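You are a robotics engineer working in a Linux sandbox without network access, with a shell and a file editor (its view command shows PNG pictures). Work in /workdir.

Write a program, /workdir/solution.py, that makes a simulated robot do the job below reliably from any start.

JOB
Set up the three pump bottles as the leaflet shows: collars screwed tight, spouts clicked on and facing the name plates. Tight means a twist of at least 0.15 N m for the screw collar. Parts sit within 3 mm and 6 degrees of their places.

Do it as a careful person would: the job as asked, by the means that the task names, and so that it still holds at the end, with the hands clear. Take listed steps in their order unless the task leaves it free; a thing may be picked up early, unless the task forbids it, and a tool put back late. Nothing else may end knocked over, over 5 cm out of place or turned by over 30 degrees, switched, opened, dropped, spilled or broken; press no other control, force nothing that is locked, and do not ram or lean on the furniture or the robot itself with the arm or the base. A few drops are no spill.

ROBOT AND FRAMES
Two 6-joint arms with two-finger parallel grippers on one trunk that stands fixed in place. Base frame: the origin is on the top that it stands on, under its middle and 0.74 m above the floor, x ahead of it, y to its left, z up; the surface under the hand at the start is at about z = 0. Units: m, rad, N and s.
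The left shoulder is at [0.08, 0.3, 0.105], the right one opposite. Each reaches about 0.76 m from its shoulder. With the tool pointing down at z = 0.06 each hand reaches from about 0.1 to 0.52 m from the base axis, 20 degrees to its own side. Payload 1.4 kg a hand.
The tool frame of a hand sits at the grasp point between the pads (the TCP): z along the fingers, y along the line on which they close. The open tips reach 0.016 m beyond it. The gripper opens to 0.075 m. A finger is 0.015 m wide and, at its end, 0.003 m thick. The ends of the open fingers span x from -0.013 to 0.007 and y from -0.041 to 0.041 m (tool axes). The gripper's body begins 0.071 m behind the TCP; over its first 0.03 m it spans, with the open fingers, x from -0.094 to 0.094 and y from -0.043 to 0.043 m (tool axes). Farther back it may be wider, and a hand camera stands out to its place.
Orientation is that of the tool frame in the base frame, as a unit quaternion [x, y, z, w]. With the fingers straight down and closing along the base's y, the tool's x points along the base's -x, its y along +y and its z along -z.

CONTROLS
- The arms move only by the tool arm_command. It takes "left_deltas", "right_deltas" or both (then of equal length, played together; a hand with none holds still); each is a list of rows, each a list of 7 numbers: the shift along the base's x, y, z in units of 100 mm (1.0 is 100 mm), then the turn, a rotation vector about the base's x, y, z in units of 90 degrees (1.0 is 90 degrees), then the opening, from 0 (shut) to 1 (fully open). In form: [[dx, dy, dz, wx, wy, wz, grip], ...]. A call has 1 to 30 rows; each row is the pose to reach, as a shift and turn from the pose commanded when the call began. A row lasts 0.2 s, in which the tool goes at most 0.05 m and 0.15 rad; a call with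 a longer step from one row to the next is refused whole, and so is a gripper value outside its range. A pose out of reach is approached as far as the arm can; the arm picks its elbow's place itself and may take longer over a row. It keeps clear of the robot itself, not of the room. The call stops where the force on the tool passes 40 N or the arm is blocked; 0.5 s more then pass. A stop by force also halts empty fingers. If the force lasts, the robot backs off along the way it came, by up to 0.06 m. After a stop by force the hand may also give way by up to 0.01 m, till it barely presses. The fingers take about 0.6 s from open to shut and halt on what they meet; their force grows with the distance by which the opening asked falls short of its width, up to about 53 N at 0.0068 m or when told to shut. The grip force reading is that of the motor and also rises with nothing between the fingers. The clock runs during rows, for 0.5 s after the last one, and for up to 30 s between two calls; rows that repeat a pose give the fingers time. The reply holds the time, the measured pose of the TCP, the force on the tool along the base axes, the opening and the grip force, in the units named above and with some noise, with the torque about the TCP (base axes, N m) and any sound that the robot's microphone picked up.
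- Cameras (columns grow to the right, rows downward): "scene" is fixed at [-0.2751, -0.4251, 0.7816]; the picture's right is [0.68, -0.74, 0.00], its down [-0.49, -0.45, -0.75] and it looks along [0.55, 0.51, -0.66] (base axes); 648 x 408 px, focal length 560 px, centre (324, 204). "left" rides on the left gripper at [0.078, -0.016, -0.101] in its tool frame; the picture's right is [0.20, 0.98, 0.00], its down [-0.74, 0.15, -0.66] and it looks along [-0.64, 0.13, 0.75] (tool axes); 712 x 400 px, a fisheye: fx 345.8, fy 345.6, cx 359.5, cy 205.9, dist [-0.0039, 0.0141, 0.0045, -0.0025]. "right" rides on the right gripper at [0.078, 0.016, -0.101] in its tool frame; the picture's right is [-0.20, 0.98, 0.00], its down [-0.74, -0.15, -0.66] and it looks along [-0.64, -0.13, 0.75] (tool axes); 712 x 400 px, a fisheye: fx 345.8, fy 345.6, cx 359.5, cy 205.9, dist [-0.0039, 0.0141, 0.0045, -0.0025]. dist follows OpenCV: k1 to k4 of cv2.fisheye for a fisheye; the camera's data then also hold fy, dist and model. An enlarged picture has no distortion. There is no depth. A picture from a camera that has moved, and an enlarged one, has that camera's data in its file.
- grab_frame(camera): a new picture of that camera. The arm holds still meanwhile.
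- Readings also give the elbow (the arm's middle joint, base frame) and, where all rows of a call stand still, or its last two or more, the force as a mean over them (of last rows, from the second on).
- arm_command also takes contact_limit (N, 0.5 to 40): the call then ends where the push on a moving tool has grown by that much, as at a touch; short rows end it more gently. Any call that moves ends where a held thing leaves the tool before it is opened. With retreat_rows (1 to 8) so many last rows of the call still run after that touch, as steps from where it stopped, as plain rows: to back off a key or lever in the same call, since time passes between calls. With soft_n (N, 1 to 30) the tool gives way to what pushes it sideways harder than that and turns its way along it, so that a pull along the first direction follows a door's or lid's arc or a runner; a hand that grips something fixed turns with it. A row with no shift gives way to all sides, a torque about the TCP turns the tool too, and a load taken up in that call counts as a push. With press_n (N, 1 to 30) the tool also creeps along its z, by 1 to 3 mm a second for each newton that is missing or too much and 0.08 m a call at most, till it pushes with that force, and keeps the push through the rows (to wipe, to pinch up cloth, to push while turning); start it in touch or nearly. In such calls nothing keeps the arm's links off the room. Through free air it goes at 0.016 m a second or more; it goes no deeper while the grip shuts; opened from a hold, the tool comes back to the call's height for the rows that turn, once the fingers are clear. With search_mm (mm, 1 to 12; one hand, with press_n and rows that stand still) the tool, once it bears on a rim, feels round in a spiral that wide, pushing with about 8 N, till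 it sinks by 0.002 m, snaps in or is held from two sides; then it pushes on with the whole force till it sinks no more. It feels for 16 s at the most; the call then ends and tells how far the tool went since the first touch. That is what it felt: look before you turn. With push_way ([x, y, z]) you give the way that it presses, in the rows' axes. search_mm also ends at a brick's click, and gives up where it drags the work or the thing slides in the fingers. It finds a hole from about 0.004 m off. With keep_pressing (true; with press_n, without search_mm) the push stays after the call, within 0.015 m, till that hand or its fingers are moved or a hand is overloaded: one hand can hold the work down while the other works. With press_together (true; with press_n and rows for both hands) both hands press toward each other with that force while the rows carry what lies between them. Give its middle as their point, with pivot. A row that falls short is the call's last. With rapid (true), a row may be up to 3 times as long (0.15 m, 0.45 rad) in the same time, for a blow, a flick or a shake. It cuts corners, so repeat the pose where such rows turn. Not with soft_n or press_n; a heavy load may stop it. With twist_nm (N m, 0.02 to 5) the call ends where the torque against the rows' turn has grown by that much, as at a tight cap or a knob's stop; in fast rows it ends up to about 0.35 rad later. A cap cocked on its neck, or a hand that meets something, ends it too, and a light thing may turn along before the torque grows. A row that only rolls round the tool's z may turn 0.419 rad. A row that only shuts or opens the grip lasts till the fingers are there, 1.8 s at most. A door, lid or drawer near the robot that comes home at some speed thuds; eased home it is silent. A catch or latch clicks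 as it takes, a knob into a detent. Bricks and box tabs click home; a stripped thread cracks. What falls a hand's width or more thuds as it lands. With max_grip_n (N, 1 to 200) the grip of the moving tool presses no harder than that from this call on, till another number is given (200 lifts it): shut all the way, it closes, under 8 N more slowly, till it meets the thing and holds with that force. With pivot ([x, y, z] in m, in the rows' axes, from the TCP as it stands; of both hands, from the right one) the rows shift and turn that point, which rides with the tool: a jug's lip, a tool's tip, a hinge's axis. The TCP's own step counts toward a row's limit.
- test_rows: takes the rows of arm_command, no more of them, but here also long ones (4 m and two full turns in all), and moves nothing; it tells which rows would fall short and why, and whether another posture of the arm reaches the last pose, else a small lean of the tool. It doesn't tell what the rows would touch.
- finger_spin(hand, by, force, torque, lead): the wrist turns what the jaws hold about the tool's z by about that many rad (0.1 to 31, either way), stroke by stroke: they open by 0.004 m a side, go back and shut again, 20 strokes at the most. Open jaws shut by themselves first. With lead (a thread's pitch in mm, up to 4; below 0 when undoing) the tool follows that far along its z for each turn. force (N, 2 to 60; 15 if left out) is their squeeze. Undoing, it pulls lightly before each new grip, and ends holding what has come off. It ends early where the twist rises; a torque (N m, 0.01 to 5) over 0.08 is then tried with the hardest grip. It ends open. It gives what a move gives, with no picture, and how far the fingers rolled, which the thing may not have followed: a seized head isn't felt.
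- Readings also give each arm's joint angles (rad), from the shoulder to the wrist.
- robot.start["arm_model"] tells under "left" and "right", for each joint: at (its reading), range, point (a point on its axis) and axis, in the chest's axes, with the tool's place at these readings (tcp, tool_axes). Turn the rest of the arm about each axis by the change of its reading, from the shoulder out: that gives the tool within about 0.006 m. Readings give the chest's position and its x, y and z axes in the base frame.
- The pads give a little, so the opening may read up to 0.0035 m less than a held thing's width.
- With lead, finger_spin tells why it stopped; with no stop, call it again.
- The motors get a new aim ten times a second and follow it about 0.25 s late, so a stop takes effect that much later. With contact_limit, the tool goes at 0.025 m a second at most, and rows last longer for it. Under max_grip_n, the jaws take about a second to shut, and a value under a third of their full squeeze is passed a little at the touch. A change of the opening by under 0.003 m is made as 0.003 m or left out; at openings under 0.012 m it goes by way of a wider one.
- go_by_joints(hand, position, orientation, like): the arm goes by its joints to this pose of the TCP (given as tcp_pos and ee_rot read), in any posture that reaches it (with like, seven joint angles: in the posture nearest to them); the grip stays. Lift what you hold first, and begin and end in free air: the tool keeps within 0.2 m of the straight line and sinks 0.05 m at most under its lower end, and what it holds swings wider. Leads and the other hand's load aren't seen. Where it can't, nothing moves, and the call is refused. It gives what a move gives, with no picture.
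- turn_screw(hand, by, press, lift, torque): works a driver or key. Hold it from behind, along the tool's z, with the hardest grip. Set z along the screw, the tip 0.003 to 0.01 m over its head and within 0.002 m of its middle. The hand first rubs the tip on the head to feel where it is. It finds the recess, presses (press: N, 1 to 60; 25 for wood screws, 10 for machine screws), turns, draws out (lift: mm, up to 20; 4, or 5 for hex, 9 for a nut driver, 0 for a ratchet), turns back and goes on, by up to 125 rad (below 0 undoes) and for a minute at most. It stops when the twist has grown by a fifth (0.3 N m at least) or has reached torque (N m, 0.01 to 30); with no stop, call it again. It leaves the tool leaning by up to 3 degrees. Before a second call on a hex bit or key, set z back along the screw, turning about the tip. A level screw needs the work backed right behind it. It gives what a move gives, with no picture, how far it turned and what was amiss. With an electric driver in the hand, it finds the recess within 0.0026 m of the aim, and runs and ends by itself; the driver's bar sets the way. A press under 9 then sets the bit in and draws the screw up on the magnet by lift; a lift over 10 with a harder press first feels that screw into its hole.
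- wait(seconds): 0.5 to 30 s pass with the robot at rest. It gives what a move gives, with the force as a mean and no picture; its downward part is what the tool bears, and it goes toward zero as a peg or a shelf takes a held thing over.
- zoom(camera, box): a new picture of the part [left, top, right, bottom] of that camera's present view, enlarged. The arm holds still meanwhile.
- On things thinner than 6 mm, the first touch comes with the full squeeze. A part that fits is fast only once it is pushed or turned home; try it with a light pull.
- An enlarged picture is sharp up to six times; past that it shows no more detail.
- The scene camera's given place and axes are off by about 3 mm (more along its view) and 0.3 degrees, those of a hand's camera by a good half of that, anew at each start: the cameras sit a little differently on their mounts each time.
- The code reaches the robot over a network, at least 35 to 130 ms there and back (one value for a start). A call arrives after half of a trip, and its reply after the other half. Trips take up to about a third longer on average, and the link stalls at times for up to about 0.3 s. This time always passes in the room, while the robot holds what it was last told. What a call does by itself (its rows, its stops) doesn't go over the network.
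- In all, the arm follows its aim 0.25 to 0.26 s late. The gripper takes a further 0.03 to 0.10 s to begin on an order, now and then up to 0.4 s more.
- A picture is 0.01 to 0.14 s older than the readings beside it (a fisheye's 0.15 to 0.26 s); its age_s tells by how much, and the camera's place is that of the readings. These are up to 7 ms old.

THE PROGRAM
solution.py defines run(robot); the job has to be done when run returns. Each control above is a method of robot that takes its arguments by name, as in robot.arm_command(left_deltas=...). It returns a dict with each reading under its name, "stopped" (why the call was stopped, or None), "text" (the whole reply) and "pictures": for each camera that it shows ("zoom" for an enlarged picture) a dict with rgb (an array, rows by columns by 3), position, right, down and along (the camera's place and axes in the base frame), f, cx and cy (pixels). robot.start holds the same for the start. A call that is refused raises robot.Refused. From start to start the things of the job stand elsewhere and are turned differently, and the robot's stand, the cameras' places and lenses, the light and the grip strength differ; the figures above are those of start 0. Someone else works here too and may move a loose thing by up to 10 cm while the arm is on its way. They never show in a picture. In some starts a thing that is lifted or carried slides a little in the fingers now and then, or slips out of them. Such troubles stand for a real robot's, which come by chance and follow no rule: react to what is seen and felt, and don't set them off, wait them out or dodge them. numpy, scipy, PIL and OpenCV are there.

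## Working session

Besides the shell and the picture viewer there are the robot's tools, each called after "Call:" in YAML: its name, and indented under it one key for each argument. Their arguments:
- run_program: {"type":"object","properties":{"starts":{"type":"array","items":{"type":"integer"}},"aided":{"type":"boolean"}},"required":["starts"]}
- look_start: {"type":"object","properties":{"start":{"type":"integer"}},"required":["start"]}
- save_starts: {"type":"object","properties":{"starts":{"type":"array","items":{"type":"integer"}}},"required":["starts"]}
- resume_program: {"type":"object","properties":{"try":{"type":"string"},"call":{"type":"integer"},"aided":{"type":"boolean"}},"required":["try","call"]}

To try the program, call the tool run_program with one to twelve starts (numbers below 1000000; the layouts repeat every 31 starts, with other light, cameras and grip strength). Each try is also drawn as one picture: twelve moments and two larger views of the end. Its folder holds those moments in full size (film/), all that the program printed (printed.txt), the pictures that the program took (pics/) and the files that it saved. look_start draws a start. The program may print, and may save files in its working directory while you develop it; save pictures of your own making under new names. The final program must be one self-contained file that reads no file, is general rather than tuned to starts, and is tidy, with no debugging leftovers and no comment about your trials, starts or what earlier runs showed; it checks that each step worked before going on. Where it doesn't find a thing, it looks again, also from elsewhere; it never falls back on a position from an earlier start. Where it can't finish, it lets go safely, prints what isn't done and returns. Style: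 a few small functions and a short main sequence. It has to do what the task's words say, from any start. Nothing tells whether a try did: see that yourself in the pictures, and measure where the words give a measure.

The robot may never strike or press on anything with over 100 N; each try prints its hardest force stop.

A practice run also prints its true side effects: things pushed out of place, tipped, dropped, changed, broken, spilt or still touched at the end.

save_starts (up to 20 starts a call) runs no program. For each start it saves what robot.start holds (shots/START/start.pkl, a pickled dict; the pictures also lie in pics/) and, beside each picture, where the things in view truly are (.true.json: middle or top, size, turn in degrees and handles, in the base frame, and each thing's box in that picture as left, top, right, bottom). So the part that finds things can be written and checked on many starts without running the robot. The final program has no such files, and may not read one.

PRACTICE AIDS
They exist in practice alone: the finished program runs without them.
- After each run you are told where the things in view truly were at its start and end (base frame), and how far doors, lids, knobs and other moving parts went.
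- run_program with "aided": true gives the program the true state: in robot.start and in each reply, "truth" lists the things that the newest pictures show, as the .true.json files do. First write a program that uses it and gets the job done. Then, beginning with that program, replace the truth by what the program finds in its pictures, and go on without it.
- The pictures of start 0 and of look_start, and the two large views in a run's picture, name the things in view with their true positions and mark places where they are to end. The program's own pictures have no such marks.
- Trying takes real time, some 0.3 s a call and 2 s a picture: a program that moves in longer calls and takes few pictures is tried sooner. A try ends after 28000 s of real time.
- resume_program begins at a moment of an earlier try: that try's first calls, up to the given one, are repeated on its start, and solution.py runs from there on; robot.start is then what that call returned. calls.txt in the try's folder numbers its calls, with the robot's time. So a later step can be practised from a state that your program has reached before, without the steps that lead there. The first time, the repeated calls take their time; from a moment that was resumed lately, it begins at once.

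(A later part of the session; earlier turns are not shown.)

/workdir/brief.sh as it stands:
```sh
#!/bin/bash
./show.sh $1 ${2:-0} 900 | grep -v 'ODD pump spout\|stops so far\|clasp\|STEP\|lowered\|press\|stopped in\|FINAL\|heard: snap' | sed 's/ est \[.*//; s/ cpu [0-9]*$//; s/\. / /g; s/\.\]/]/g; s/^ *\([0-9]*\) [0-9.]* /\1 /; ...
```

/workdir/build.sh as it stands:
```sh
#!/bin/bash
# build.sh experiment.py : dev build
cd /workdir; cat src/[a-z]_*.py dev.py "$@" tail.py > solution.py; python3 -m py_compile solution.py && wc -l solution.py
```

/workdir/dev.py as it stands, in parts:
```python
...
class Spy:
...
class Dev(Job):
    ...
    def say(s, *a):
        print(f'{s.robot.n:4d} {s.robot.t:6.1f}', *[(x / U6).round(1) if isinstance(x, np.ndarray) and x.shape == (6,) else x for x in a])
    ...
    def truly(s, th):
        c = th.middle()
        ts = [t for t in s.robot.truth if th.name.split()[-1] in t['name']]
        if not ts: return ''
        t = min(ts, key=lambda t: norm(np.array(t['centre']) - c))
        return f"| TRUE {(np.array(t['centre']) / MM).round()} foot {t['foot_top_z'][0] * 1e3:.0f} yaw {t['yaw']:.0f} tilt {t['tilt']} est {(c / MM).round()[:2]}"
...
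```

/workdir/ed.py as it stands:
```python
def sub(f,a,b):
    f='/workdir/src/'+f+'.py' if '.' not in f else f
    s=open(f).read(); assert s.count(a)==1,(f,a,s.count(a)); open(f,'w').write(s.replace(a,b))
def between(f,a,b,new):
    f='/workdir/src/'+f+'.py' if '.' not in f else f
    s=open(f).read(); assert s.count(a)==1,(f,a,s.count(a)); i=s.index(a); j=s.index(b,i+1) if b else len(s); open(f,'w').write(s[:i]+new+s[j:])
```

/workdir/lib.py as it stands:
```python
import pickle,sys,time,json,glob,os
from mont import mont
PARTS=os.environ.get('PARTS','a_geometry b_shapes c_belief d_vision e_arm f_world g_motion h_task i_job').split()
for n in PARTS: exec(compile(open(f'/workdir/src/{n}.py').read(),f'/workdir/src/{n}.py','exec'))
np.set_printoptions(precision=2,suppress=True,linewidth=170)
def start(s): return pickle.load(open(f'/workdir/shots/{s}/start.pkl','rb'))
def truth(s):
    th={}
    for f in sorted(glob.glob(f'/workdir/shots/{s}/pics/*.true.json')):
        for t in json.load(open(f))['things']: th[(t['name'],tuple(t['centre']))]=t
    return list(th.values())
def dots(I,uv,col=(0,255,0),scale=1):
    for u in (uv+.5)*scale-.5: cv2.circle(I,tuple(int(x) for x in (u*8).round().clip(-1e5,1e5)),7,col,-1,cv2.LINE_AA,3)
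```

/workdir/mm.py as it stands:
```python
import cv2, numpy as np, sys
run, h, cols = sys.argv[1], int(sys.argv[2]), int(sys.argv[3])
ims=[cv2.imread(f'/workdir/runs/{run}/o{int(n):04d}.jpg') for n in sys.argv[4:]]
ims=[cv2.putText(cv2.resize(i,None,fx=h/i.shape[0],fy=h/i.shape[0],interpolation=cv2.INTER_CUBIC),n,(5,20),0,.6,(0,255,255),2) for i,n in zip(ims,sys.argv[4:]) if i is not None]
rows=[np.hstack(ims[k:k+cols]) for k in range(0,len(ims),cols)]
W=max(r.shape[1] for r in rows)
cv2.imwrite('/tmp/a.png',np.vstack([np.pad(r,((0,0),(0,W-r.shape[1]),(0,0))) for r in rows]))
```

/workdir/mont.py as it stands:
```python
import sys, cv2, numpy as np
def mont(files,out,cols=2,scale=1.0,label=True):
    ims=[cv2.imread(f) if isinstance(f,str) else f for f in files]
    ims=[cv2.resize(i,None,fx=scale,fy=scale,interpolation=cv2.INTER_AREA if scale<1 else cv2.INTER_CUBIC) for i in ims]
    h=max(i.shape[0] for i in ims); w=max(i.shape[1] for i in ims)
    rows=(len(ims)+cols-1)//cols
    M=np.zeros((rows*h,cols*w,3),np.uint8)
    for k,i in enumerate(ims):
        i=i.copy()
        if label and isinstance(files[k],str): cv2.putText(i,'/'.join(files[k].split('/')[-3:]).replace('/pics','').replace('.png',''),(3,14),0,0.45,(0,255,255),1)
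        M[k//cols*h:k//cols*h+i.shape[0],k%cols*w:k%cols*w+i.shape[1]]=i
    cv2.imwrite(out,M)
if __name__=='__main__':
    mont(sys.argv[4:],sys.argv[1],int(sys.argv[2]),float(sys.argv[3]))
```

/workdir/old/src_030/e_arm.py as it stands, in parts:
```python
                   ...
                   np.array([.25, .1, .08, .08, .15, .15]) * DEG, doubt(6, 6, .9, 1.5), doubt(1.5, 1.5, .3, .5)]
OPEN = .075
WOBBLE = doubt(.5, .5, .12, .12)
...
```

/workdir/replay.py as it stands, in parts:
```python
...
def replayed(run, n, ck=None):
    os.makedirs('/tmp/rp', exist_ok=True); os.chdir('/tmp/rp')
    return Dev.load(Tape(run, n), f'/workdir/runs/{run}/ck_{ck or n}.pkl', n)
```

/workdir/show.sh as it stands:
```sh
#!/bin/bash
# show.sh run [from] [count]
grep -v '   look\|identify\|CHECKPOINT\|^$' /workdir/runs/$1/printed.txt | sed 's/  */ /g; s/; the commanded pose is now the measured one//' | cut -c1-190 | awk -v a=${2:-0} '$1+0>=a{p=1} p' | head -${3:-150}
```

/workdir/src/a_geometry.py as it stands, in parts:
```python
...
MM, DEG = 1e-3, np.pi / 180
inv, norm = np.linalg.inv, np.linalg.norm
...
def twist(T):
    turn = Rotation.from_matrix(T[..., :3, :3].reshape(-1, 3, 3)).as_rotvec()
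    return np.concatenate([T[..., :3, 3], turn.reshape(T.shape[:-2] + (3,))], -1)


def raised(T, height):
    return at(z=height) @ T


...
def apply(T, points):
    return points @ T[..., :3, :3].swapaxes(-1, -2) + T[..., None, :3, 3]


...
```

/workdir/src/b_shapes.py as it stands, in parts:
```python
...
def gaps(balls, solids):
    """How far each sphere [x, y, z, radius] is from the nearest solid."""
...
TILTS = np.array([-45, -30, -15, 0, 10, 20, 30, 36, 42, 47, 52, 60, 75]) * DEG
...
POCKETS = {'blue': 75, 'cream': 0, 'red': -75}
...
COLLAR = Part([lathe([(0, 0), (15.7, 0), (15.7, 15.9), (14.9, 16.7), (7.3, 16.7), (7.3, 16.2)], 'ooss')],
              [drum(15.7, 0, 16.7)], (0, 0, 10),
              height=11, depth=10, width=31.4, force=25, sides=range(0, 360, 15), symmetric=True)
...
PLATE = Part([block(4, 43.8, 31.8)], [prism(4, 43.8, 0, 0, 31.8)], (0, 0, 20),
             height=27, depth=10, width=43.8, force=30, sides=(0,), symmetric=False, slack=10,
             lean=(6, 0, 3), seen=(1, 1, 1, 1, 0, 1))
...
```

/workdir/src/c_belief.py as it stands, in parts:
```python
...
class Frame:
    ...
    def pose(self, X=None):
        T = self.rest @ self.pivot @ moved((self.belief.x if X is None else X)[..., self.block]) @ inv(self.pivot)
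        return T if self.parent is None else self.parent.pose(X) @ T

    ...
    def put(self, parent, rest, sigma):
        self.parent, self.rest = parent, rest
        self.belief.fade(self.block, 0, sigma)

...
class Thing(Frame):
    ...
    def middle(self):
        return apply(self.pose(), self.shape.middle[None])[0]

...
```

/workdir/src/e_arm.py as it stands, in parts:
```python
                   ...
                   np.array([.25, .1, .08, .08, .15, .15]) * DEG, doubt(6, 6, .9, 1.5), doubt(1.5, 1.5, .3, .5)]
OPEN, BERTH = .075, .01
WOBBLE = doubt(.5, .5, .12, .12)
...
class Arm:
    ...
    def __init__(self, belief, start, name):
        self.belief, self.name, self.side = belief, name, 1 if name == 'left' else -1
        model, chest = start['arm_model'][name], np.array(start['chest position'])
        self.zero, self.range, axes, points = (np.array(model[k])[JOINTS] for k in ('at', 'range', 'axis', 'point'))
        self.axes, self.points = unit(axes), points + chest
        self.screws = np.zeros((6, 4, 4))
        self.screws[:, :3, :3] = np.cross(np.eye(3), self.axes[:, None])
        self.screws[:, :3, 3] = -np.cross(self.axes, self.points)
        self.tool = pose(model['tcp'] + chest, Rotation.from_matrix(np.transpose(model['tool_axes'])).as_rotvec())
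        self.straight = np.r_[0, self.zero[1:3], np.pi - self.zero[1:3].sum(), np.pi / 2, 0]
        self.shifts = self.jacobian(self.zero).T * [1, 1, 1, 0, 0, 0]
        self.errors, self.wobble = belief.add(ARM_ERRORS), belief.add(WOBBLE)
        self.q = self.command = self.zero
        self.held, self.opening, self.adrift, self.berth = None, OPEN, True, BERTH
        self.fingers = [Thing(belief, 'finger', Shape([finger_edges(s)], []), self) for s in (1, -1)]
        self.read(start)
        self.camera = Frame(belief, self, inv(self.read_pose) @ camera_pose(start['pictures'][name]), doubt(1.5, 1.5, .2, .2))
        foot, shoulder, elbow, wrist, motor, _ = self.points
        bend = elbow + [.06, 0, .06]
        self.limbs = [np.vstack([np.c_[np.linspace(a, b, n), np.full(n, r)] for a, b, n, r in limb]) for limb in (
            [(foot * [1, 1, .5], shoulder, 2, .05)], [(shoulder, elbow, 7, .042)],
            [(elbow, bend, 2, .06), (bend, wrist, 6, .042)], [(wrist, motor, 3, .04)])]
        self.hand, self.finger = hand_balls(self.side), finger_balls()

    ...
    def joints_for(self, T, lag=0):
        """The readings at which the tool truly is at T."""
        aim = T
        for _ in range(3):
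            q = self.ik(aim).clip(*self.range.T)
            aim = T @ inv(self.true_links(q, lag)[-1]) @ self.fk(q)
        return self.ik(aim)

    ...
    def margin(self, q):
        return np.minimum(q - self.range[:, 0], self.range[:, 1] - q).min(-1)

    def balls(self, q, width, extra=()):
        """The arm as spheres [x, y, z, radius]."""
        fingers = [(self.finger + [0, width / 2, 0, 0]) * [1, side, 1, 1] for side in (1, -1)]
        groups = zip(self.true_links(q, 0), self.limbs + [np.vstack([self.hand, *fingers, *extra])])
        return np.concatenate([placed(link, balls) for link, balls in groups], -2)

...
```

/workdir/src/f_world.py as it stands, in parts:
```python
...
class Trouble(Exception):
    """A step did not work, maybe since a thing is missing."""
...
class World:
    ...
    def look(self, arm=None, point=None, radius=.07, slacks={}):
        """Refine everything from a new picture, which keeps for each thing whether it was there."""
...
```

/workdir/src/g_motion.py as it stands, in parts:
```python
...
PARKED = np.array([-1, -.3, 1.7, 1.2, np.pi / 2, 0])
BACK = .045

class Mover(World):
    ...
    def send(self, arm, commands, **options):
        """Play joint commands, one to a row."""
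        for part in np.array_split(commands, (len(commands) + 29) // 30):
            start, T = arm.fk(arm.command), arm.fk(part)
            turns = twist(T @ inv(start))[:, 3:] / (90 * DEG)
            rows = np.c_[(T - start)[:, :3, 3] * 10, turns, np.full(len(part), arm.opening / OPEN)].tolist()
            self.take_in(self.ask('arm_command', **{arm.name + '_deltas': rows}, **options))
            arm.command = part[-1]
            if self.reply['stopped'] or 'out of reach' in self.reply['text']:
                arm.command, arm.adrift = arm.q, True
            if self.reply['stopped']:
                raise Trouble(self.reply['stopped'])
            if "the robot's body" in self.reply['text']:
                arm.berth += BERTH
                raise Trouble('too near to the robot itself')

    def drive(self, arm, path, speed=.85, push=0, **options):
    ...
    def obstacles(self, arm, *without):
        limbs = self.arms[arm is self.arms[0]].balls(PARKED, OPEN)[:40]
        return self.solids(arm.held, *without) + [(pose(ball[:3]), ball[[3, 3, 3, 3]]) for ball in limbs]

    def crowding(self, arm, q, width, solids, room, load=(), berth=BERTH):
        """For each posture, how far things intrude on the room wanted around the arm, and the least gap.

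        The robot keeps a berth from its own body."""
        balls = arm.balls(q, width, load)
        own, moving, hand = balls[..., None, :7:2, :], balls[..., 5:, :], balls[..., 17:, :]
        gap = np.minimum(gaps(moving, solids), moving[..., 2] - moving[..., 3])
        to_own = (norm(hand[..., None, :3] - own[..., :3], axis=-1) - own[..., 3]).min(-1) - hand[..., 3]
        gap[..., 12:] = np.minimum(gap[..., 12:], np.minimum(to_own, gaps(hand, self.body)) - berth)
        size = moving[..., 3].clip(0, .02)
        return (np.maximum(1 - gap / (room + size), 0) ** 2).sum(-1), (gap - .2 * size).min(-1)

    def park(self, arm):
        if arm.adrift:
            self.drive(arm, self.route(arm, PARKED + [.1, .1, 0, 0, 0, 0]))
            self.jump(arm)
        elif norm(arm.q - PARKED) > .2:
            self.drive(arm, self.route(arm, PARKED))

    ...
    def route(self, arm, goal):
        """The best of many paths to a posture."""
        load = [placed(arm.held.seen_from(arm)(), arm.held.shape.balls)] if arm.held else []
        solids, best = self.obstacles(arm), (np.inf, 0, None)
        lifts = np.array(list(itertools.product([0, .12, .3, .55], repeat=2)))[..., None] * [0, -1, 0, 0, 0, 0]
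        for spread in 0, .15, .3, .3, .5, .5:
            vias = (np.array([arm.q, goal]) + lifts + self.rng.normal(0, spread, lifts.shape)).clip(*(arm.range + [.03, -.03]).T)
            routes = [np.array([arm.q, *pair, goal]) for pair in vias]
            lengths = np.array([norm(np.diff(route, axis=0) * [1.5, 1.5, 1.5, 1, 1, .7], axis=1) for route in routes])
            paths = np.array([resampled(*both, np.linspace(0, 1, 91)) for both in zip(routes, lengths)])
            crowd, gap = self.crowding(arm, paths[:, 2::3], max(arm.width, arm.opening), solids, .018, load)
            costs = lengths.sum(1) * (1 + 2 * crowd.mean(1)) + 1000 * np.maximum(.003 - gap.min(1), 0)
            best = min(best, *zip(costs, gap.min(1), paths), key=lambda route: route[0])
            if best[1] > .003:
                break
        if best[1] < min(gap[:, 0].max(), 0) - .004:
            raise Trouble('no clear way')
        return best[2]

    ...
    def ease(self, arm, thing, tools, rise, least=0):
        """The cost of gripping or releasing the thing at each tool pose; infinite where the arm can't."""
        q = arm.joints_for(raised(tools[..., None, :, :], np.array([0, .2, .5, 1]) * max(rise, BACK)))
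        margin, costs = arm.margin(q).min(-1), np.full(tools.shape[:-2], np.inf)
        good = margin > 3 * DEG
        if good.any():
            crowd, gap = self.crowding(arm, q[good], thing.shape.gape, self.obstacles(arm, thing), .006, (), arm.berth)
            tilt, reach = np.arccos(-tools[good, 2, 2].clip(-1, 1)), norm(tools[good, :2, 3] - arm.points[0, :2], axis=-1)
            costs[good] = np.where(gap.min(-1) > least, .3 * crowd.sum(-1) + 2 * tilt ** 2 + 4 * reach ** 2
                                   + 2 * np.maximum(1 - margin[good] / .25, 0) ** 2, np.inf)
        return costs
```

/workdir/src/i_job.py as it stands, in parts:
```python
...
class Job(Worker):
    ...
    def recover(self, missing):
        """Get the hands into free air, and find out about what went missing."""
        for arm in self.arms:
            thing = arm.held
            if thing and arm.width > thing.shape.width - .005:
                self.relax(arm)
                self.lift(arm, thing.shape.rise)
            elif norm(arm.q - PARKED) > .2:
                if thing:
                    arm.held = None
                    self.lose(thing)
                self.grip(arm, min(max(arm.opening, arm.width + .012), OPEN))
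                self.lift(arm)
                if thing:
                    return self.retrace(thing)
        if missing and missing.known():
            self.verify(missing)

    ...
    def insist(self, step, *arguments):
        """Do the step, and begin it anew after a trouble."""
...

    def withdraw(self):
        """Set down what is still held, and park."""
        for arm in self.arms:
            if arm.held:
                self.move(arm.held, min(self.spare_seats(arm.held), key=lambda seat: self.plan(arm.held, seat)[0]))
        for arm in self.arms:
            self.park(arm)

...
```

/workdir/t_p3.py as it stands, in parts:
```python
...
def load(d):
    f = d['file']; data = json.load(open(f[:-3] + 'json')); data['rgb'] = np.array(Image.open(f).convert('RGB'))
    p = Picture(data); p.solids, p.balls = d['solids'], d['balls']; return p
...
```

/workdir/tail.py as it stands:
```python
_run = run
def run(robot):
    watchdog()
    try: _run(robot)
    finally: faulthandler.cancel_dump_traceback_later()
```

```bash
cd /workdir && ./show.sh 033_start0 384 40; python3 - <<'E'
import pickle, numpy as np
log = pickle.load(open('/workdir/runs/033_start0/log.pkl','rb'))
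for n, name, k, r in log:
    if 385 <= n <= 392: print(n, name, [ (a, len(b)) for a, b in k.items() if 'deltas' in a], r.get('left_tcp_pos'), r.get('left_joint angles'), r.get('stopped'))
E
grep -h "robot's body" runs/0[23]*/printed.txt | cut -c1-260 | sort | uniq | head -20; ls t_body*; sed -n 1,30p t_body3.py
```

```text
 384 722.3 STEP install
 384 722.3 PICK collar [ 52. 164. -0.] left tilt 15 cpu 157
 [388 arm_command] left hand out of reach, approached as far as the arm can: row 6 (row 6: the arm would meet the robot's body; short by 0.003 m and 0.017 rad)
Trouble: too near to the robot itself
 388 730.8 RECOVER ['install:1402', 'pick:1558', 'approach:1185', 'drive:943']
Trouble: the collar is out of reach
 390 734.1 RECOVER ['run:1640', 'run:1497', 'insist:1587', 'install:1401']
Trouble: the collar is out of reach
 393 768.9 RECOVER ['run:1640', 'run:1497', 'insist:1587', 'install:1401']
Trouble: the collar is out of reach
 396 803.2 RECOVER ['run:1640', 'run:1497', 'insist:1587', 'install:1401']
Trouble: the collar is out of reach
 399 837.2 RECOVER ['run:1640', 'run:1497', 'insist:1587', 'install:1401']
Trouble: the collar is out of reach
Giving up: the collar is out of reach
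 402 871.3 STEP withdraw
Not done: collar (red), spout (blue), spout (cream), spout (red), name plate (blue), name plate (cream), name plate (red), tightening (red)
FINAL blue square bottle [354. 135. 60.] foot 8 yaw 178 tilt 0
FINAL white pump [353. -16. 86.] foot 24 yaw 31 tilt 0
FINAL blue name plate [305. 249. 24.] foot 8 yaw -105 tilt 0
FINAL cream square bottle [354. 60. 60.] foot 8 yaw -2 tilt 0
FINAL white pump [354. 60. 86.] foot 24 yaw 40 tilt 0
FINAL cream name plate [245. 265. 24.] foot 8 yaw -105 tilt 0
FINAL red square bottle [353. -15. 60.] foot 8 yaw 1 tilt 0
FINAL white pump [354. 135. 86.] foot 24 yaw 28 tilt 0
FINAL red name plate [365. 233. 24.] foot 8 yaw -105 tilt 0
FINAL screw collar [354. 135. 109.] foot 100 yaw -116 tilt 0
FINAL pump spout [474. 39. 11.] foot 0 yaw 159 tilt 0
FINAL screw collar [354. 60. 109.] foot 100 yaw -155 tilt 0
FINAL pump spout [220. -24. 11.] foot 0 yaw 119 tilt 0
FINAL screw collar [ 54. 170. 8.] foot 0 yaw -4 tilt 0
FINAL pump spout [ 349. -209. 11.] foot 0 yaw 90 tilt 0
 405 907.9 END cpu 364 real 1318
385 arm_command [('left_deltas', 19)] [0.0553, 0.1518, 0.0655] [1.546, -0.07, 0.0, 2.192, 1.23, 1.539, 0.068] None
386 grab_frame [] None None None
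387 zoom [] None None None
388 arm_command [('left_deltas', 9)] [0.0542, 0.153, 0.0247] [1.569, 0.005, 0.0, 2.302, 1.059, 1.55, 0.056] None
389 arm_command [('left_deltas', 1)] [0.054, 0.1527, 0.0233] [1.571, 0.005, 0.0, 2.306, 1.051, 1.55, 0.056] None
390 arm_command [('left_deltas', 9)] [0.0552, 0.1559, 0.0642] [1.566, -0.07, 0.0, 2.204, 1.234, 1.55, 0.052] None
391 arm_command [('left_deltas', 4)] [0.0551, 0.1538, 0.0658] [1.569, -0.073, 0.0, 2.196, 1.236, 1.553, 0.052] None
392 arm_command [('left_deltas', 1)] [0.0551, 0.1539, 0.0657] [1.567, -0.073, 0.0, 2.197, 1.236, 1.553, 0.051] None
   [225 arm_command] left hand out of reach, approached as far as the arm can: row 5 (row 5: the arm would meet the robot's body; short by 0.013 m and 0.0 rad)
   [227 arm_command] left hand out of reach, approached as far as the arm can: row 1 (row 1: the arm would meet the robot's body; short by 0.013 m and 0.035 rad)
   [228 arm_command] left hand out of reach, approached as far as the arm can: row 1 (row 1: the arm would meet the robot's body; short by 0.013 m and 0.035 rad)
   [229 arm_command] left hand out of reach, approached as far as the arm can: row 1 (row 1: the arm would meet the robot's body; short by 0.013 m and 0.035 rad)
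   [230 arm_command] left hand out of reach, approached as far as the arm can: row 1 (row 1: the arm would meet the robot's body; short by 0.012 m and 0.035 rad)
   [231 arm_command] left hand out of reach, approached as far as the arm can: row 1 (row 1: the arm would meet the robot's body; short by 0.012 m and 0.035 rad)
   [232 arm_command] left hand out of reach, approached as far as the arm can: row 1 (row 1: the arm would meet the robot's body; short by 0.014 m and 0.035 rad)
   [234 arm_command] left hand out of reach, approached as far as the arm can: row 1 (row 1: the arm would meet the robot's body; short by 0.012 m and 0.035 rad)
   [235 arm_command] left hand out of reach, approached as far as the arm can: row 1 (row 1: the arm would meet the robot's body; short by 0.013 m and 0.035 rad)
   [236 arm_command] left hand out of reach, approached as far as the arm can: row 1 (row 1: the arm would meet the robot's body; short by 0.012 m and 0.035 rad)
   [237 arm_command] left hand out of reach, approached as far as the arm can: row 1 (row 1: the arm would meet the robot's body; short by 0.012 m and 0.035 rad)
   [238 arm_command] left hand out of reach, approached as far as the arm can: row 1 (row 1: the arm would meet the robot's body; short by 0.012 m and 0.035 rad)
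   [239 arm_command] left hand out of reach, approached as far as the arm can: row 1 (row 1: the arm would meet the robot's body; short by 0.012 m and 0.035 rad)
   [241 arm_command] left hand out of reach, approached as far as the arm can: row 1 (row 1: the arm would meet the robot's body; short by 0.013 m and 0.035 rad)
   [242 arm_command] left hand out of reach, approached as far as the arm can: row 1 (row 1: the arm would meet the robot's body; short by 0.012 m and 0.035 rad)
   [243 arm_command] left hand out of reach, approached as far as the arm can: row 1 (row 1: the arm would meet the robot's body; short by 0.012 m and 0.035 rad)
   [244 arm_command] left hand out of reach, approached as far as the arm can: row 1 (row 1: the arm would meet the robot's body; short by 0.012 m and 0.035 rad)
   [245 arm_command] left hand out of reach, approached as far as the arm can: row 1 (row 1: the arm would meet the robot's body; short by 0.012 m and 0.035 rad)
   [246 arm_command] left hand out of reach, approached as far as the arm can: row 1 (row 1: the arm would meet the robot's body; short by 0.012 m and 0.035 rad)
   [253 arm_command] left hand out of reach, approached as far as the arm can: row 16 (row 16: the arm would meet the robot's body; short by 0.008 m and 0.035 rad)
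t_body.py
t_body2.py
t_body3.py
from lib import *
st, out = pickle.load(open('runs/031_start0/probe.pkl', 'rb'))
arms = {n: Arm(Belief(), st, n) for n in ('left', 'right')}
rows = pickle.load(open('/tmp/body.pkl', 'rb'))
L = pickle.load(open('runs/030_start0/log.pkl', 'rb')); a = arms['left']
for n, name, k, r in L:
    if n in (225, 230, 253, 260, 287): a.read(r); rows.append(('left', a.q, 1, 0, a.balls(a.q, OPEN), a.fk(a.q)))
bad = np.array([r[2] for r in rows]) > 0; short = np.array([r[3] for r in rows]); B = np.array([r[4] for r in rows]); T = np.array([r[5] for r in rows])
keep = ~bad | (short < .03); bad, short, B, T = bad[keep], short[keep], B[keep], T[keep]
def gap(mv):
    own = B[:, None, :7:2]
    return np.minimum(gaps(mv, POLE).min(-1), (norm(mv[:, :, None, :3] - own[..., :3], axis=-1) - own[..., 3] - mv[:, :, 3:]).min((1, 2)))
g0 = gap(B[:, 17:]); res = []
for x, y, z in itertools.product(range(-100, 41, 20), range(0, 71, 10), range(-140, -19, 20)):
    g1 = gap(placed(T, np.array([[x, y, z, 0], [x, -y, z, 0]]) * MM))
    for m in .012, .018, .024:
        left = bad & (g0 > m)
        R = g1[left].max()
        res.append((((np.minimum(g0 - m, g1 - R) < 0) & ~bad).sum(), x, y, z, m, round(R * 1e3), left.sum()))
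print((~bad).sum(), bad.sum(), [((g0 < m) & ~bad).sum() for m in (.012, .018, .024)])
for r in sorted(res)[:12]: print(*r)
print([r for r in sorted(res) if r[2] == 0][:4])
```

```bash
cd /workdir && cat > t_b4.py <<'E'
from replay import *
w = replayed('033_start0', 384)
th = [c for c in w.collars if c.parent is None][0]
print(th.pose()[:3, 3])
for arm in w.arms:
    tools = th.pose() @ COLLAR.grasps
    q = arm.joints_for(raised(tools[..., None, :, :], np.array([0, .2, .5, 1]) * .045)); ok = arm.margin(q).min(-1) > 3 * DEG
    for i, j in zip(*np.nonzero(ok)):
        B = arm.balls(q[i, j], COLLAR.gape); own, hand = B[..., None, :7:2, :], B[..., 17:, :]
        to_own = (norm(hand[..., None, :3] - own[..., :3], axis=-1) - own[..., 3]).min(-1) - hand[..., 3]
        g = w.crowding(arm, q[i, j], COLLAR.gape, w.obstacles(arm, th), .006, (), -1)[1].min()
        if g > -.005 and min(to_own.min(), gaps(hand, w.body).min()) > .003: print(arm.name[0], round(TILTS[i] / DEG), j * 15, f'own {to_own.min()*1e3:.0f} body {gaps(hand, w.body).min()*1e3:.0f} gap {g*1e3:.0f} cost {w.ease(arm, th, tools[i, j][None], .045)[0]:.1f}', q[i, j, 0].round(2))
E
python3 t_b4.py | head -70; python3 - <<'E'
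import sys; sys.path.insert(0,'/workdir')
from lib import *
for s in range(20):
    near = [(t['name'].split()[-1], (np.array(t['centre'][:2])*1e3).round().astype(int).tolist()) for t in truth(s) if t['centre'][0] < .13 and abs(t['centre'][1]) < .45 and any(k in t['name'] for k in ('bottle','collar','spout'))]
    if near: print(s, near)
E
```

```text
[ 0.05  0.16 -0.  ]
l -30 300 own 43 body 7 gap 3 cost inf [1.4  0.26 2.19 1.15 1.44 0.15]
l -15 270 own 15 body 13 gap 4 cost inf [ 1.66  0.02  2.29  1.04  1.58 -0.08]
l -15 285 own 26 body 13 gap 4 cost 2.0 [1.55 0.01 2.31 1.03 1.54 0.08]
l -15 300 own 41 body 7 gap 4 cost inf [ 1.45 -0.02  2.34  1.02  1.5   0.23]
l 0 285 own 8 body 13 gap 5 cost inf [ 1.6  -0.28  2.47  0.91  1.59  0.14]
l 0 300 own 29 body 5 gap 4 cost inf [ 1.54 -0.3   2.48  0.91  1.59  0.34]
r 30 105 own 197 body 5 gap 3 cost inf [ 1.54  0.49  1.65  0.5   1.41 -0.24]
r 36 105 own 185 body 9 gap 3 cost inf [ 1.53  0.42  1.8   0.32  1.38 -0.23]
r 42 120 own 180 body 5 gap 3 cost inf [ 1.46  0.41  1.86  0.24  1.16 -0.47]
r 47 120 own 172 body 7 gap 3 cost inf [ 1.44  0.38  1.96  0.09  1.11 -0.45]
r 52 120 own 164 body 7 gap -3 cost inf [ 1.42  0.36  2.05 -0.07  1.06 -0.43]
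1 [('bottle', [92, 69])]
2 [('bottle', [101, -109])]
3 [('spout', [79, 128])]
4 [('collar', [120, 166])]
7 [('collar', [127, 62])]
9 [('bottle', [116, -123]), ('collar', [27, 114]), ('collar', [125, 92])]
10 [('bottle', [53, -114]), ('collar', [112, 59])]
11 [('bottle', [121, -133])]
12 [('bottle', [94, -92])]
13 [('collar', [114, -192])]
17 [('bottle', [106, 5]), ('collar', [124, 139])]
19 [('collar', [35, 106])]
```

```bash
cd /workdir && cat > /tmp/e2.py <<'E'
import sys; sys.path.insert(0, '/workdir')
from ed import *
sub('e_arm', "self.held, self.opening, self.adrift, self.berth = None, OPEN, True, BERTH", "self.held, self.opening, self.adrift, self.refused = None, OPEN, True, np.zeros((0, 6))")
sub('e_arm', "OPEN, BERTH = .075, .01", "OPEN = .075")
sub('g_motion', "BACK = .045", "BACK, BERTH = .045, .013")
sub('g_motion', """                arm.berth += BERTH
                raise Trouble('too near to the robot itself')
""", """                arm.refused = np.vstack([arm.refused, part[-1]])
                if norm((T[-1] - arm.read_pose)[:3, 3]) > .012:
                    raise Trouble('too near to the robot itself')
""")
between('g_motion', "    def crowding(", "    def park(", '''    def crowding(self, arm, q, width, solids, room, load=()):
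        """For each posture, how far things intrude on the room wanted around the arm, and the least gap.

        Also how far the hand is outside the berth that the robot keeps from its own body."""
        balls = arm.balls(q, width, load)
        own, moving, hand = balls[..., None, :7:2, :], balls[..., 5:, :], balls[..., 17:, :]
        gap = np.minimum(gaps(moving, solids), moving[..., 2] - moving[..., 3])
        to_own = (norm(hand[..., None, :3] - own[..., :3], axis=-1) - own[..., 3]).min(-1) - hand[..., 3]
        gap[..., 12:] = np.minimum(gap[..., 12:], to_own)
        size = moving[..., 3].clip(0, .02)
        return ((np.maximum(1 - gap / (room + size), 0) ** 2).sum(-1), (gap - .2 * size).min(-1),
                np.minimum(to_own, gaps(hand, self.body)).min(-1) - BERTH)

''')
sub('g_motion', """            crowd, gap = self.crowding(arm, paths[:, 2::3], max(arm.width, arm.opening), solids, .018, load)
            costs = lengths.sum(1) * (1 + 2 * crowd.mean(1)) + 1000 * np.maximum(.003 - gap.min(1), 0)
            best = min(best, *zip(costs, gap.min(1), paths), key=lambda route: route[0])
            if best[1] > .003:
                break
""", """            crowd, gap, berth = self.crowding(arm, paths[:, 2::3], max(arm.width, arm.opening), solids, .018, load)
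            costs = (lengths.sum(1) * (1 + 2 * crowd.mean(1)) + 1000 * np.maximum(.003 - gap.min(1), 0)
                     + 1000 * np.maximum(.01 - berth, 0).mean(1))
            best = min(best, *zip(costs, gap.min(1), paths), key=lambda route: route[0])
            if best[1] > .003:
                break
""")
sub('g_motion', """        good = margin > 3 * DEG
        if good.any():
            crowd, gap = self.crowding(arm, q[good], thing.shape.gape, self.obstacles(arm, thing), .006, (), arm.berth)
""", """        good = (margin > 3 * DEG) & (abs(q[..., :1, :] - arm.refused).max(-1) > .1).all(-1)
        if good.any():
            crowd, gap, berth = self.crowding(arm, q[good], thing.shape.gape, self.obstacles(arm, thing), .006)
""")
sub('g_motion', """                                   + 2 * np.maximum(1 - margin[good] / .25, 0) ** 2, np.inf)""",
 """                                   + 2 * np.maximum(1 - margin[good] / .25, 0) ** 2
                                   + 3 * np.maximum(1 - berth.min(-1) / .01, 0) ** 2, np.inf)""")
sub('i_job', """        for arm in self.arms:
            arm.berth = BERTH
        for _ in range(6):""", """        for arm in self.arms:
            arm.refused = arm.refused[:0]
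        for _ in range(8):""")
sub('i_job', """    def withdraw(self):""", '''    def leaning(self):
        """The colours of the name plates that the scene camera shows leaning in their slots."""
        for arm in self.arms:
            self.park(arm)
        colours = []
        for colour in POCKETS:
            plate, seat = self.seated[PLATE, colour], self.seat(PLATE, colour)
            plate.put(self.tray, seat.rest, np.array([1.5 * MM, .7 * MM, .2 * MM, .2 * DEG, 4 * DEG, DEG]))
            self.look(None, plate.middle(), .06)
            if abs(apply(inv(seat.pose()) @ plate.pose(), np.array([[0, 0, .032]]))[0, 0]) > .002:
                colours.append(colour)
        return colours

    def withdraw(self):''')
E
python3 /tmp/e2.py && sed -i 's/g = w.crowding(arm, q\[i, j\], COLLAR.gape, w.obstacles(arm, th), .006, (), -1)/g = w.crowding(arm, q[i, j], COLLAR.gape, w.obstacles(arm, th), .006)/' t_b4.py && python3 t_b4.py; grep -n "CHECKPOINT\|PICK name" runs/033_start{2,4,5,8,9}/printed.txt runs/032_start{1,3}/printed.txt | grep -B1 "PICK name" | awk '{print $1,$2,$4,$5}' | head -60 | tr '\n' ';'
```

```text
[ 0.05  0.16 -0.  ]
l -30 300 own 43 body 7 gap 3 cost 9.0 [1.4  0.26 2.19 1.15 1.44 0.15]
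l -15 270 own 15 body 13 gap 4 cost 4.1 [ 1.66  0.02  2.29  1.04  1.58 -0.08]
l -15 285 own 26 body 13 gap 4 cost 3.5 [1.55 0.01 2.31 1.03 1.54 0.08]
l -15 300 own 41 body 7 gap 4 cost 8.1 [ 1.45 -0.02  2.34  1.02  1.5   0.23]
l 0 285 own 8 body 13 gap 4 cost 7.3 [ 1.6  -0.28  2.47  0.91  1.59  0.14]
l 0 300 own 29 body 5 gap 4 cost 9.7 [ 1.54 -0.3   2.48  0.91  1.59  0.34]
r 30 105 own 197 body 5 gap 3 cost 11.2 [ 1.54  0.49  1.65  0.5   1.41 -0.24]
r 36 105 own 185 body 9 gap 3 cost 8.0 [ 1.53  0.42  1.8   0.32  1.38 -0.23]
r 42 120 own 180 body 5 gap 3 cost 12.0 [ 1.46  0.41  1.86  0.24  1.16 -0.47]
r 47 120 own 172 body 7 gap 3 cost 10.8 [ 1.44  0.38  1.96  0.09  1.11 -0.45]
r 52 120 own 164 body 7 gap -3 cost inf [ 1.42  0.36  2.05 -0.07  1.06 -0.43]
runs/033_start2/printed.txt:408: 650 CHECKPOINT 650;runs/033_start2/printed.txt:410: 650 PICK name;runs/033_start2/printed.txt:430: 679 CHECKPOINT 679;runs/033_start2/printed.txt:432: 679 PICK name;runs/033_start2/printed.txt:455: 714 CHECKPOINT 714;runs/033_start2/printed.txt:457: 714 PICK name;--   ;runs/033_start4/printed.txt:403: 612 CHECKPOINT 612;runs/033_start4/printed.txt:405: 612 PICK name;runs/033_start4/printed.txt:428: 648 CHECKPOINT 648;runs/033_start4/printed.txt:430: 648 PICK name;runs/033_start4/printed.txt:451: 679 CHECKPOINT 679;runs/033_start4/printed.txt:453: 679 PICK name;--   ;runs/033_start5/printed.txt:365: 525 CHECKPOINT 525;runs/033_start5/printed.txt:367: 525 PICK name;runs/033_start5/printed.txt:386: 551 CHECKPOINT 551;runs/033_start5/printed.txt:388: 551 PICK name;runs/033_start5/printed.txt:411: 586 CHECKPOINT 586;runs/033_start5/printed.txt:413: 586 PICK name;--   ;runs/033_start8/printed.txt:394: 580 CHECKPOINT 580;runs/033_start8/printed.txt:396: 580 PICK name;runs/033_start8/printed.txt:415: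 605 CHECKPOINT 605;runs/033_start8/printed.txt:417: 605 PICK name;runs/033_start8/printed.txt:435: 629 CHECKPOINT 629;runs/033_start8/printed.txt:437: 629 PICK name;--   ;runs/033_start9/printed.txt:449: 649 CHECKPOINT 649;runs/033_start9/printed.txt:451: 649 PICK name;runs/033_start9/printed.txt:471: 676 CHECKPOINT 676;runs/033_start9/printed.txt:473: 676 PICK name;runs/033_start9/printed.txt:492: 703 CHECKPOINT 703;runs/033_start9/printed.txt:494: 703 PICK name;runs/033_start9/printed.txt:513: 730 PICK name;--   ;runs/032_start1/printed.txt:403: 591 CHECKPOINT 591;runs/032_start1/printed.txt:405: 591 PICK name;runs/032_start1/printed.txt:500: 787 CHECKPOINT 787;runs/032_start1/printed.txt:502: 787 PICK name;runs/032_start1/printed.txt:526: 822 CHECKPOINT 822;runs/032_start1/printed.txt:528: 822 PICK name;--   ;runs/032_start3/printed.txt:414: 615 CHECKPOINT 615;runs/032_start3/printed.txt:416: 615 PICK name;runs/032_start3/printed.txt:435: 643 CHECKPOINT 643;runs/032_start3/printed.txt:437: 643 PICK name;runs/032_start3/printed.txt:460: 680 CHECKPOINT 680;runs/032_start3/printed.txt:462: 680 PICK name;
```

```bash
cd /workdir && grep -h CHECKPOINT runs/033_start2/printed.txt | tail -2; grep -h CHECKPOINT runs/033_start5/printed.txt | tail -2; grep -h CHECKPOINT runs/033_start4/printed.txt | tail -2; cat > x21.py <<'E'
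def lean_report(w):
    for arm in w.arms: w.park(arm)
    for colour in POCKETS:
        plate, seat = w.seated[PLATE, colour], w.seat(PLATE, colour)
        plate.put(w.tray, seat.rest, np.array([1.5 * MM, .7 * MM, .2 * MM, .2 * DEG, 4 * DEG, DEG]))
        p = w.look(None, plate.middle(), .06)
        T = inv(seat.pose()) @ plate.pose()
        w.say('LEAN', colour, p.found[plate], twist(T), 'top', (apply(T, np.array([[0, 0, .032]]))[0, 0] / MM).round(1), w.truly(plate))
def run(robot):
    w = Dev.load(robot, f'/workdir/runs/{RUN}/ck_{N}.pkl', N)
    try:
        lean_report(w)
        for k in range(2):
            for colour in POCKETS:
                del w.seated[PLATE, colour]
                w.insist(w.install, w.plates)
            lean_report(w)
    except Exception:
        traceback.print_exc(file=sys.stdout)
    pickle.dump(Spy.log, open('log.pkl', 'wb'))
    print('\n' * 60)
E
```

```text
 765 1419.0 CHECKPOINT 765
 766 1426.4 CHECKPOINT 766
 625 1133.2 CHECKPOINT 625
 626 1138.8 CHECKPOINT 626
 707 1280.8 CHECKPOINT 707
 708 1288.0 CHECKPOINT 708
```

```bash
cd /workdir && echo "RUN, N = '033_start2', 766" > xr.py && ./build.sh xr.py x21.py
```

```text
1685 solution.py
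```

Call:
resume_program:
  try: "033_start2"
  call: 766
  aided: true

```text
start 2: the program ran to its end; ended at 1784 s after 226 calls; force stops 0; side effects: none; picture: runs/034_start2/film.png
truly, at the start (base frame, m): blue square bottle middle [0.101, -0.109, 0.052], turned -127.0 degrees; white pump middle [0.468, 0.215, 0.072], turned 91.0 degrees; blue name plate middle [0.407, 0.142, 0.024], turned -89.0 degrees; cream square bottle middle [0.457, -0.285, 0.052], turned -145.0 degrees; white pump middle [0.406, 0.214, 0.072], turned 91.0 degrees; cream name plate middle [0.345, 0.141, 0.024], turned -89.0 degrees; red square bottle middle [0.326, -0.197, 0.052], turned -2.0 degrees; white pump middle [0.344, 0.213, 0.072], turned 91.0 degrees; red name plate middle [0.469, 0.143, 0.024], turned -89.0 degrees; screw collar middle [0.171, -0.062, 0.008], turned 71.0 degrees; pump spout middle [0.185, 0.169, 0.011], turned 122.0 degrees; screw collar middle [0.465, 0.062, 0.008], turned 137.0 degrees; pump spout middle [0.486, -0.014, 0.011], turned 165.0 degrees; screw collar middle [0.269, 0.132, 0.008], turned 31.0 degrees; pump spout middle [0.496, -0.101, 0.011], turned -46.0 degrees; medium hair roller middle [0.363, 0.311, 0.031], turned 90.0 degrees
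truly, at the end (base frame, m): blue square bottle middle [0.354, 0.035, 0.06], turned -91.0 degrees; white pump middle [0.353, -0.115, 0.086], turned 76.0 degrees; blue name plate middle [0.303, 0.035, 0.038], turned -91.0 degrees; cream square bottle middle [0.354, -0.039, 0.06], turned -92.0 degrees; white pump middle [0.354, -0.039, 0.086], turned 31.0 degrees; cream name plate middle [0.303, -0.039, 0.038], turned -91.0 degrees; red square bottle middle [0.354, -0.114, 0.06], turned -1.0 degrees; red name plate middle [0.302, -0.113, 0.038], turned -89.0 degrees; screw collar middle [0.354, -0.114, 0.109], turned 47.0 degrees; screw collar middle [0.354, -0.039, 0.109], turned 127.0 degrees; pump spout middle [0.339, -0.039, 0.149], turned -90.0 degrees; screw collar middle [0.354, 0.035, 0.109], turned 52.0 degrees; pump spout middle [0.339, -0.115, 0.149], turned -90.0 degrees; large hair roller middle [0.235, 0.445, 0.031], turned 90.0 degrees; orange bath cup middle [0.125, -0.525, 0.017], turned 90.0 degrees; toy duck middle [0.21, -0.52, 0.021], turned -60.0 degrees
  look r w [ 0.  -1.1  0.5  0.2  0.   0.1] tr76 fi97 fi89 tr96 ra96 bo68 bo94 bo82 pu87 pu76 co93 co50 co78 sp25! sp96 sp84 na94 na81 na72 ~na80 na72
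 969   look r w [ 0.4  0.9 -0.6 -0.2 -0.1 -0. ] tr79 fi98 fi89 tr98 ra100 bo65 bo90 bo90 pu83 pu79 co87 co50 co91 sp25! sp100 sp83 na92 na89 na70 ~na85 na70
 970 1752.6   clasp [ 0.2 -0.2 -0.6  0.4 -0.  -0.6] w 44.3
 972   look r z [-0.5 -0.7  0.5  0.2  0.2  0.1] fi99 fi92 tr99 bo79 bo92 pu81 pu52 co96 co94 sp52 sp45! na98 na92
 974   look r w [ 0.5  0.9 -0.5 -0.2 -0.  -0.1] tr72 fi97 fi89 tr96 ra100 bo70 bo85 bo77 pu88 pu40? pu68 co70 co79 co72 sp35! sp44! sp79 na89 na85 na87
 975   look r z [ 0.  -0.2  0.  -0.1  0.1  0. ] fi100 fi93 tr98 bo34? bo63 pu40? pu84 co88 co76 sp30! sp31? na90 na98
 977   look s z  tr83 bo100
 978   look r z [-0.1 -0.1  0.1  0.   0.   0. ] fi98 fi93 tr98 bo65 bo100 pu26? pu61 co75 co76 sp30! sp44? na100 na97
 981   look r z [ 0. -0. -0.  0.  0. -0.] fi100 fi92 tr94 bo59 bo87 pu17? pu62 co72 co62 sp45! sp0? na100 na95
 981 1766.4   lined [0. 0.] [ 0.9  0.4  2.6 -0.7  0.5 -0.2] | TRUE [ 303. -113.   52.] foot 36 yaw -90 tilt 2 est [ 302. -114.]
 983   look r z [ 0.2 -0.1  0.3 -0.   0.1  0. ] fi98 fi92 tr94 bo71 bo92 pu0? pu62 co81 co71 sp50 na97 na93
 983 1769.5   entered [ 0.8 -0.9 -5.7 -1.8  1.6 -0.7] | TRUE [ 303. -115.   44.] foot 27 yaw -90 tilt 3 est [ 303. -115.]
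 985   look r z [ 0.   0.1 -0.4  0.  -0.2 -0. ] fi100 fi93 tr97 bo71 bo94 pu52 co84 co81 sp39? na97 na97
 985 1772.4   lowered [ 0.1  0.8  1.4  0.1 -0.1  0.3] lag [ 0.5 -0.8  1.1 -1.4 -0.4 -0.2] F [3. 4. 1.] w 44.2
 988   look r w [-0.3  0.5  0.2 -0.1 -0.1 -0.1] tr74 fi97 fi89 tr99 ra94 bo78 bo90 bo79 pu88 pu81 pu77 co83 co86 co60 sp62 sp56 sp69 na85 na82 na72 ~na83 na72
 988 1777.2   SITS name plate [-0.3  0.7  0.1 -0.1 -0.   1.2] | TRUE [ 302. -113.   38.] foot 22 yaw -89 tilt 0 est [ 301. -114.]
 988 1777.2 CHECKPOINT 988
 990   look s z  tr97 bo88 bo100 pu37? co89 sp100 sp79 na100
 990 1783.0 LEAN blue None [-0.  0.  0.  0.  0.  0.] top 0.0 | TRUE [303.  35.  38.] foot 22 yaw -91 tilt 0 est [302.  35.]
 991   look s z  tr96 bo88 bo100 pu24? co89 co84 sp89 na100
 991 1783.0 LEAN cream None [-0.  0.  0.  0.  0.  0.] top 0.0 | TRUE [303. -39.  38.] foot 22 yaw -91 tilt 4 est [302. -40.]
 992   look s z  tr97 bo100 co88 na98
 992 1783.0 LEAN red True [-0.   0.5  0.  -0.1 -1.   0.5] top -0.6 | TRUE [ 302. -113.   38.] foot 22 yaw -89 tilt 0 est [ 301. -115.]
```

```bash
cd /workdir; ./brief.sh 034_start2 | grep -v "^Trouble xx" | cut -c1-140; python3 mm.py 034_start2 400 2 767 768 990 992
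```

```text
767 LEAN blue None [0 -0 -0 -0 -0 -0] top -0.0 | [304 35 38] foot 22 yaw -90 tilt 6
768 LEAN cream True [-1.2 0.2 0.2 0 6.1 0.2] top 2.2 | [304 -39 38] foot 22 yaw -90 tilt 6
769 LEAN red True [0.4 -0.7 -0 -0 -2.3 -0.9] top -0.9 | [302 -115 38] foot 22 yaw -91 tilt 1
769 PICK name plate [302 35 22] left tilt 47
792 lined [0 0] [-0.2 -0.6 3.7 0.1 -0.4 0.4] | [302 35 53] foot 37 yaw -91 tilt 2
794 entered [-1.1 0.6 -5.7 1.4 0.1 0.3] | [302 36 44] foot 27 yaw -91 tilt 2
799 SITS name plate [0.2 -0.8 0.1 -0.2 0 -0.5] | [303 35 38] foot 22 yaw -91 tilt 0
799 PICK name plate [302 -40 22] left tilt 52
818 lined [0 0] [0.6 -1 5.3 -0.4 -0.2 1.5] | [303 -40 54] foot 38 yaw -90 tilt 2
820 entered [0.2 0.6 -6.3 0.9 0.4 1.9] | [303 -39 43] foot 27 yaw -90 tilt 1
826 SITS name plate [-0.1 -0.1 0.1 0 -0.1 -0.7] | [303 -39 38] foot 22 yaw -91 tilt 0
826 PICK name plate [302 -116 22] right tilt 47
855 lined [0 0] [0.5 0.6 3.5 -0.3 0.3 1.1] | [302 -114 53] foot 37 yaw -89 tilt 3
857 entered [-1.8 0.1 -5.3 -1.6 1.4 1.2] | [302 -115 44] foot 27 yaw -89 tilt 3
863 SITS name plate [-0.1 0.7 0.1 -0.3 0 1.6] | [303 -113 38] foot 22 yaw -90 tilt 0
865 LEAN blue None [0 -0 -0 -0 -0 -0] top -0.0 | [303 35 38] foot 22 yaw -91 tilt 0
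866 LEAN cream None [0 -0 -0 -0 -0 -0] top -0.0 | [303 -39 38] foot 22 yaw -91 tilt 0
867 LEAN red True [0.5 0.6 0 -0 -0.8 -0.1] top 0.0 | [303 -113 38] foot 22 yaw -90 tilt 0
867 PICK name plate [302 35 22] left tilt 47
875 SLID name plate [-0.2 0.3 -0 0.3 -7.8 1.5] | [301 37 81] foot 65 yaw -91 tilt 1
Trouble: out of reach
875 RECOVER ['<module>:75', 'run:1675', 'insist:1464', 'move:1314']
886 lined [0 0] [0.6 -0.8 3.4 -0.2 -0.8 -0.1] | [342 143 38] foot 21 yaw -91 tilt 2
888 entered [0.3 -0.2 -4.9 0.9 0.1 -0.1] | [342 144 29] foot 13 yaw -91 tilt 3
894 SITS name plate [-0.6 -1.1 -0.3 0.1 -0.1 -0.5] | [341 143 24] foot 8 yaw -91 tilt 1
894 PICK name plate [340 142 8] left tilt 47
912 lined [0 0] [0.6 -0.4 3.8 -0.3 -0.4 1.6] | [304 36 53] foot 37 yaw -89 tilt 1
920 lined [0 0] [0.8 -0.3 3.7 1.1 1.1 0.4] | [304 35 53] foot 37 yaw -91 tilt 1
923 entered [-0.3 0.8 -7.5 2.5 2.4 0.3] | [304 36 42] foot 25 yaw -91 tilt 3
928 SITS name plate [0.4 -0.4 0.1 -0.2 0.1 -0.3] | [303 35 38] foot 22 yaw -91 tilt 0
928 PICK name plate [305 -41 22] left tilt 47
947 lined [0 0] [-0.3 -0.8 3 -0.3 0 0.9] | [303 -40 52] foot 36 yaw -90 tilt 4
950 entered [-0.3 0.5 -4.4 0.4 0.3 1.1] | [303 -39 45] foot 29 yaw -90 tilt 5
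956 SITS name plate [0.6 0.5 0.4 0.3 0.1 -0.7] | [303 -39 38] foot 22 yaw -91 tilt 4
956 PICK name plate [302 -115 22] right tilt 47
981 lined [0 0] [0.9 0.4 2.6 -0.7 0.5 -0.2] | [303 -113 52] foot 36 yaw -90 tilt 2
983 entered [0.8 -0.9 -5.7 -1.8 1.6 -0.7] | [303 -115 44] foot 27 yaw -90 tilt 3
988 SITS name plate [-0.3 0.7 0.1 -0.1 -0 1.2] | [302 -113 38] foot 22 yaw -89 tilt 0
990 LEAN blue None [-0 0 0 0 0 0] top 0.0 | [303 35 38] foot 22 yaw -91 tilt 0
991 LEAN cream None [-0 0 0 0 0 0] top 0.0 | [303 -39 38] foot 22 yaw -91 tilt 4
992 LEAN red True [-0 0.5 0 -0.1 -1 0.5] top -0.6 | [302 -113 38] foot 22 yaw -89 tilt 0
```

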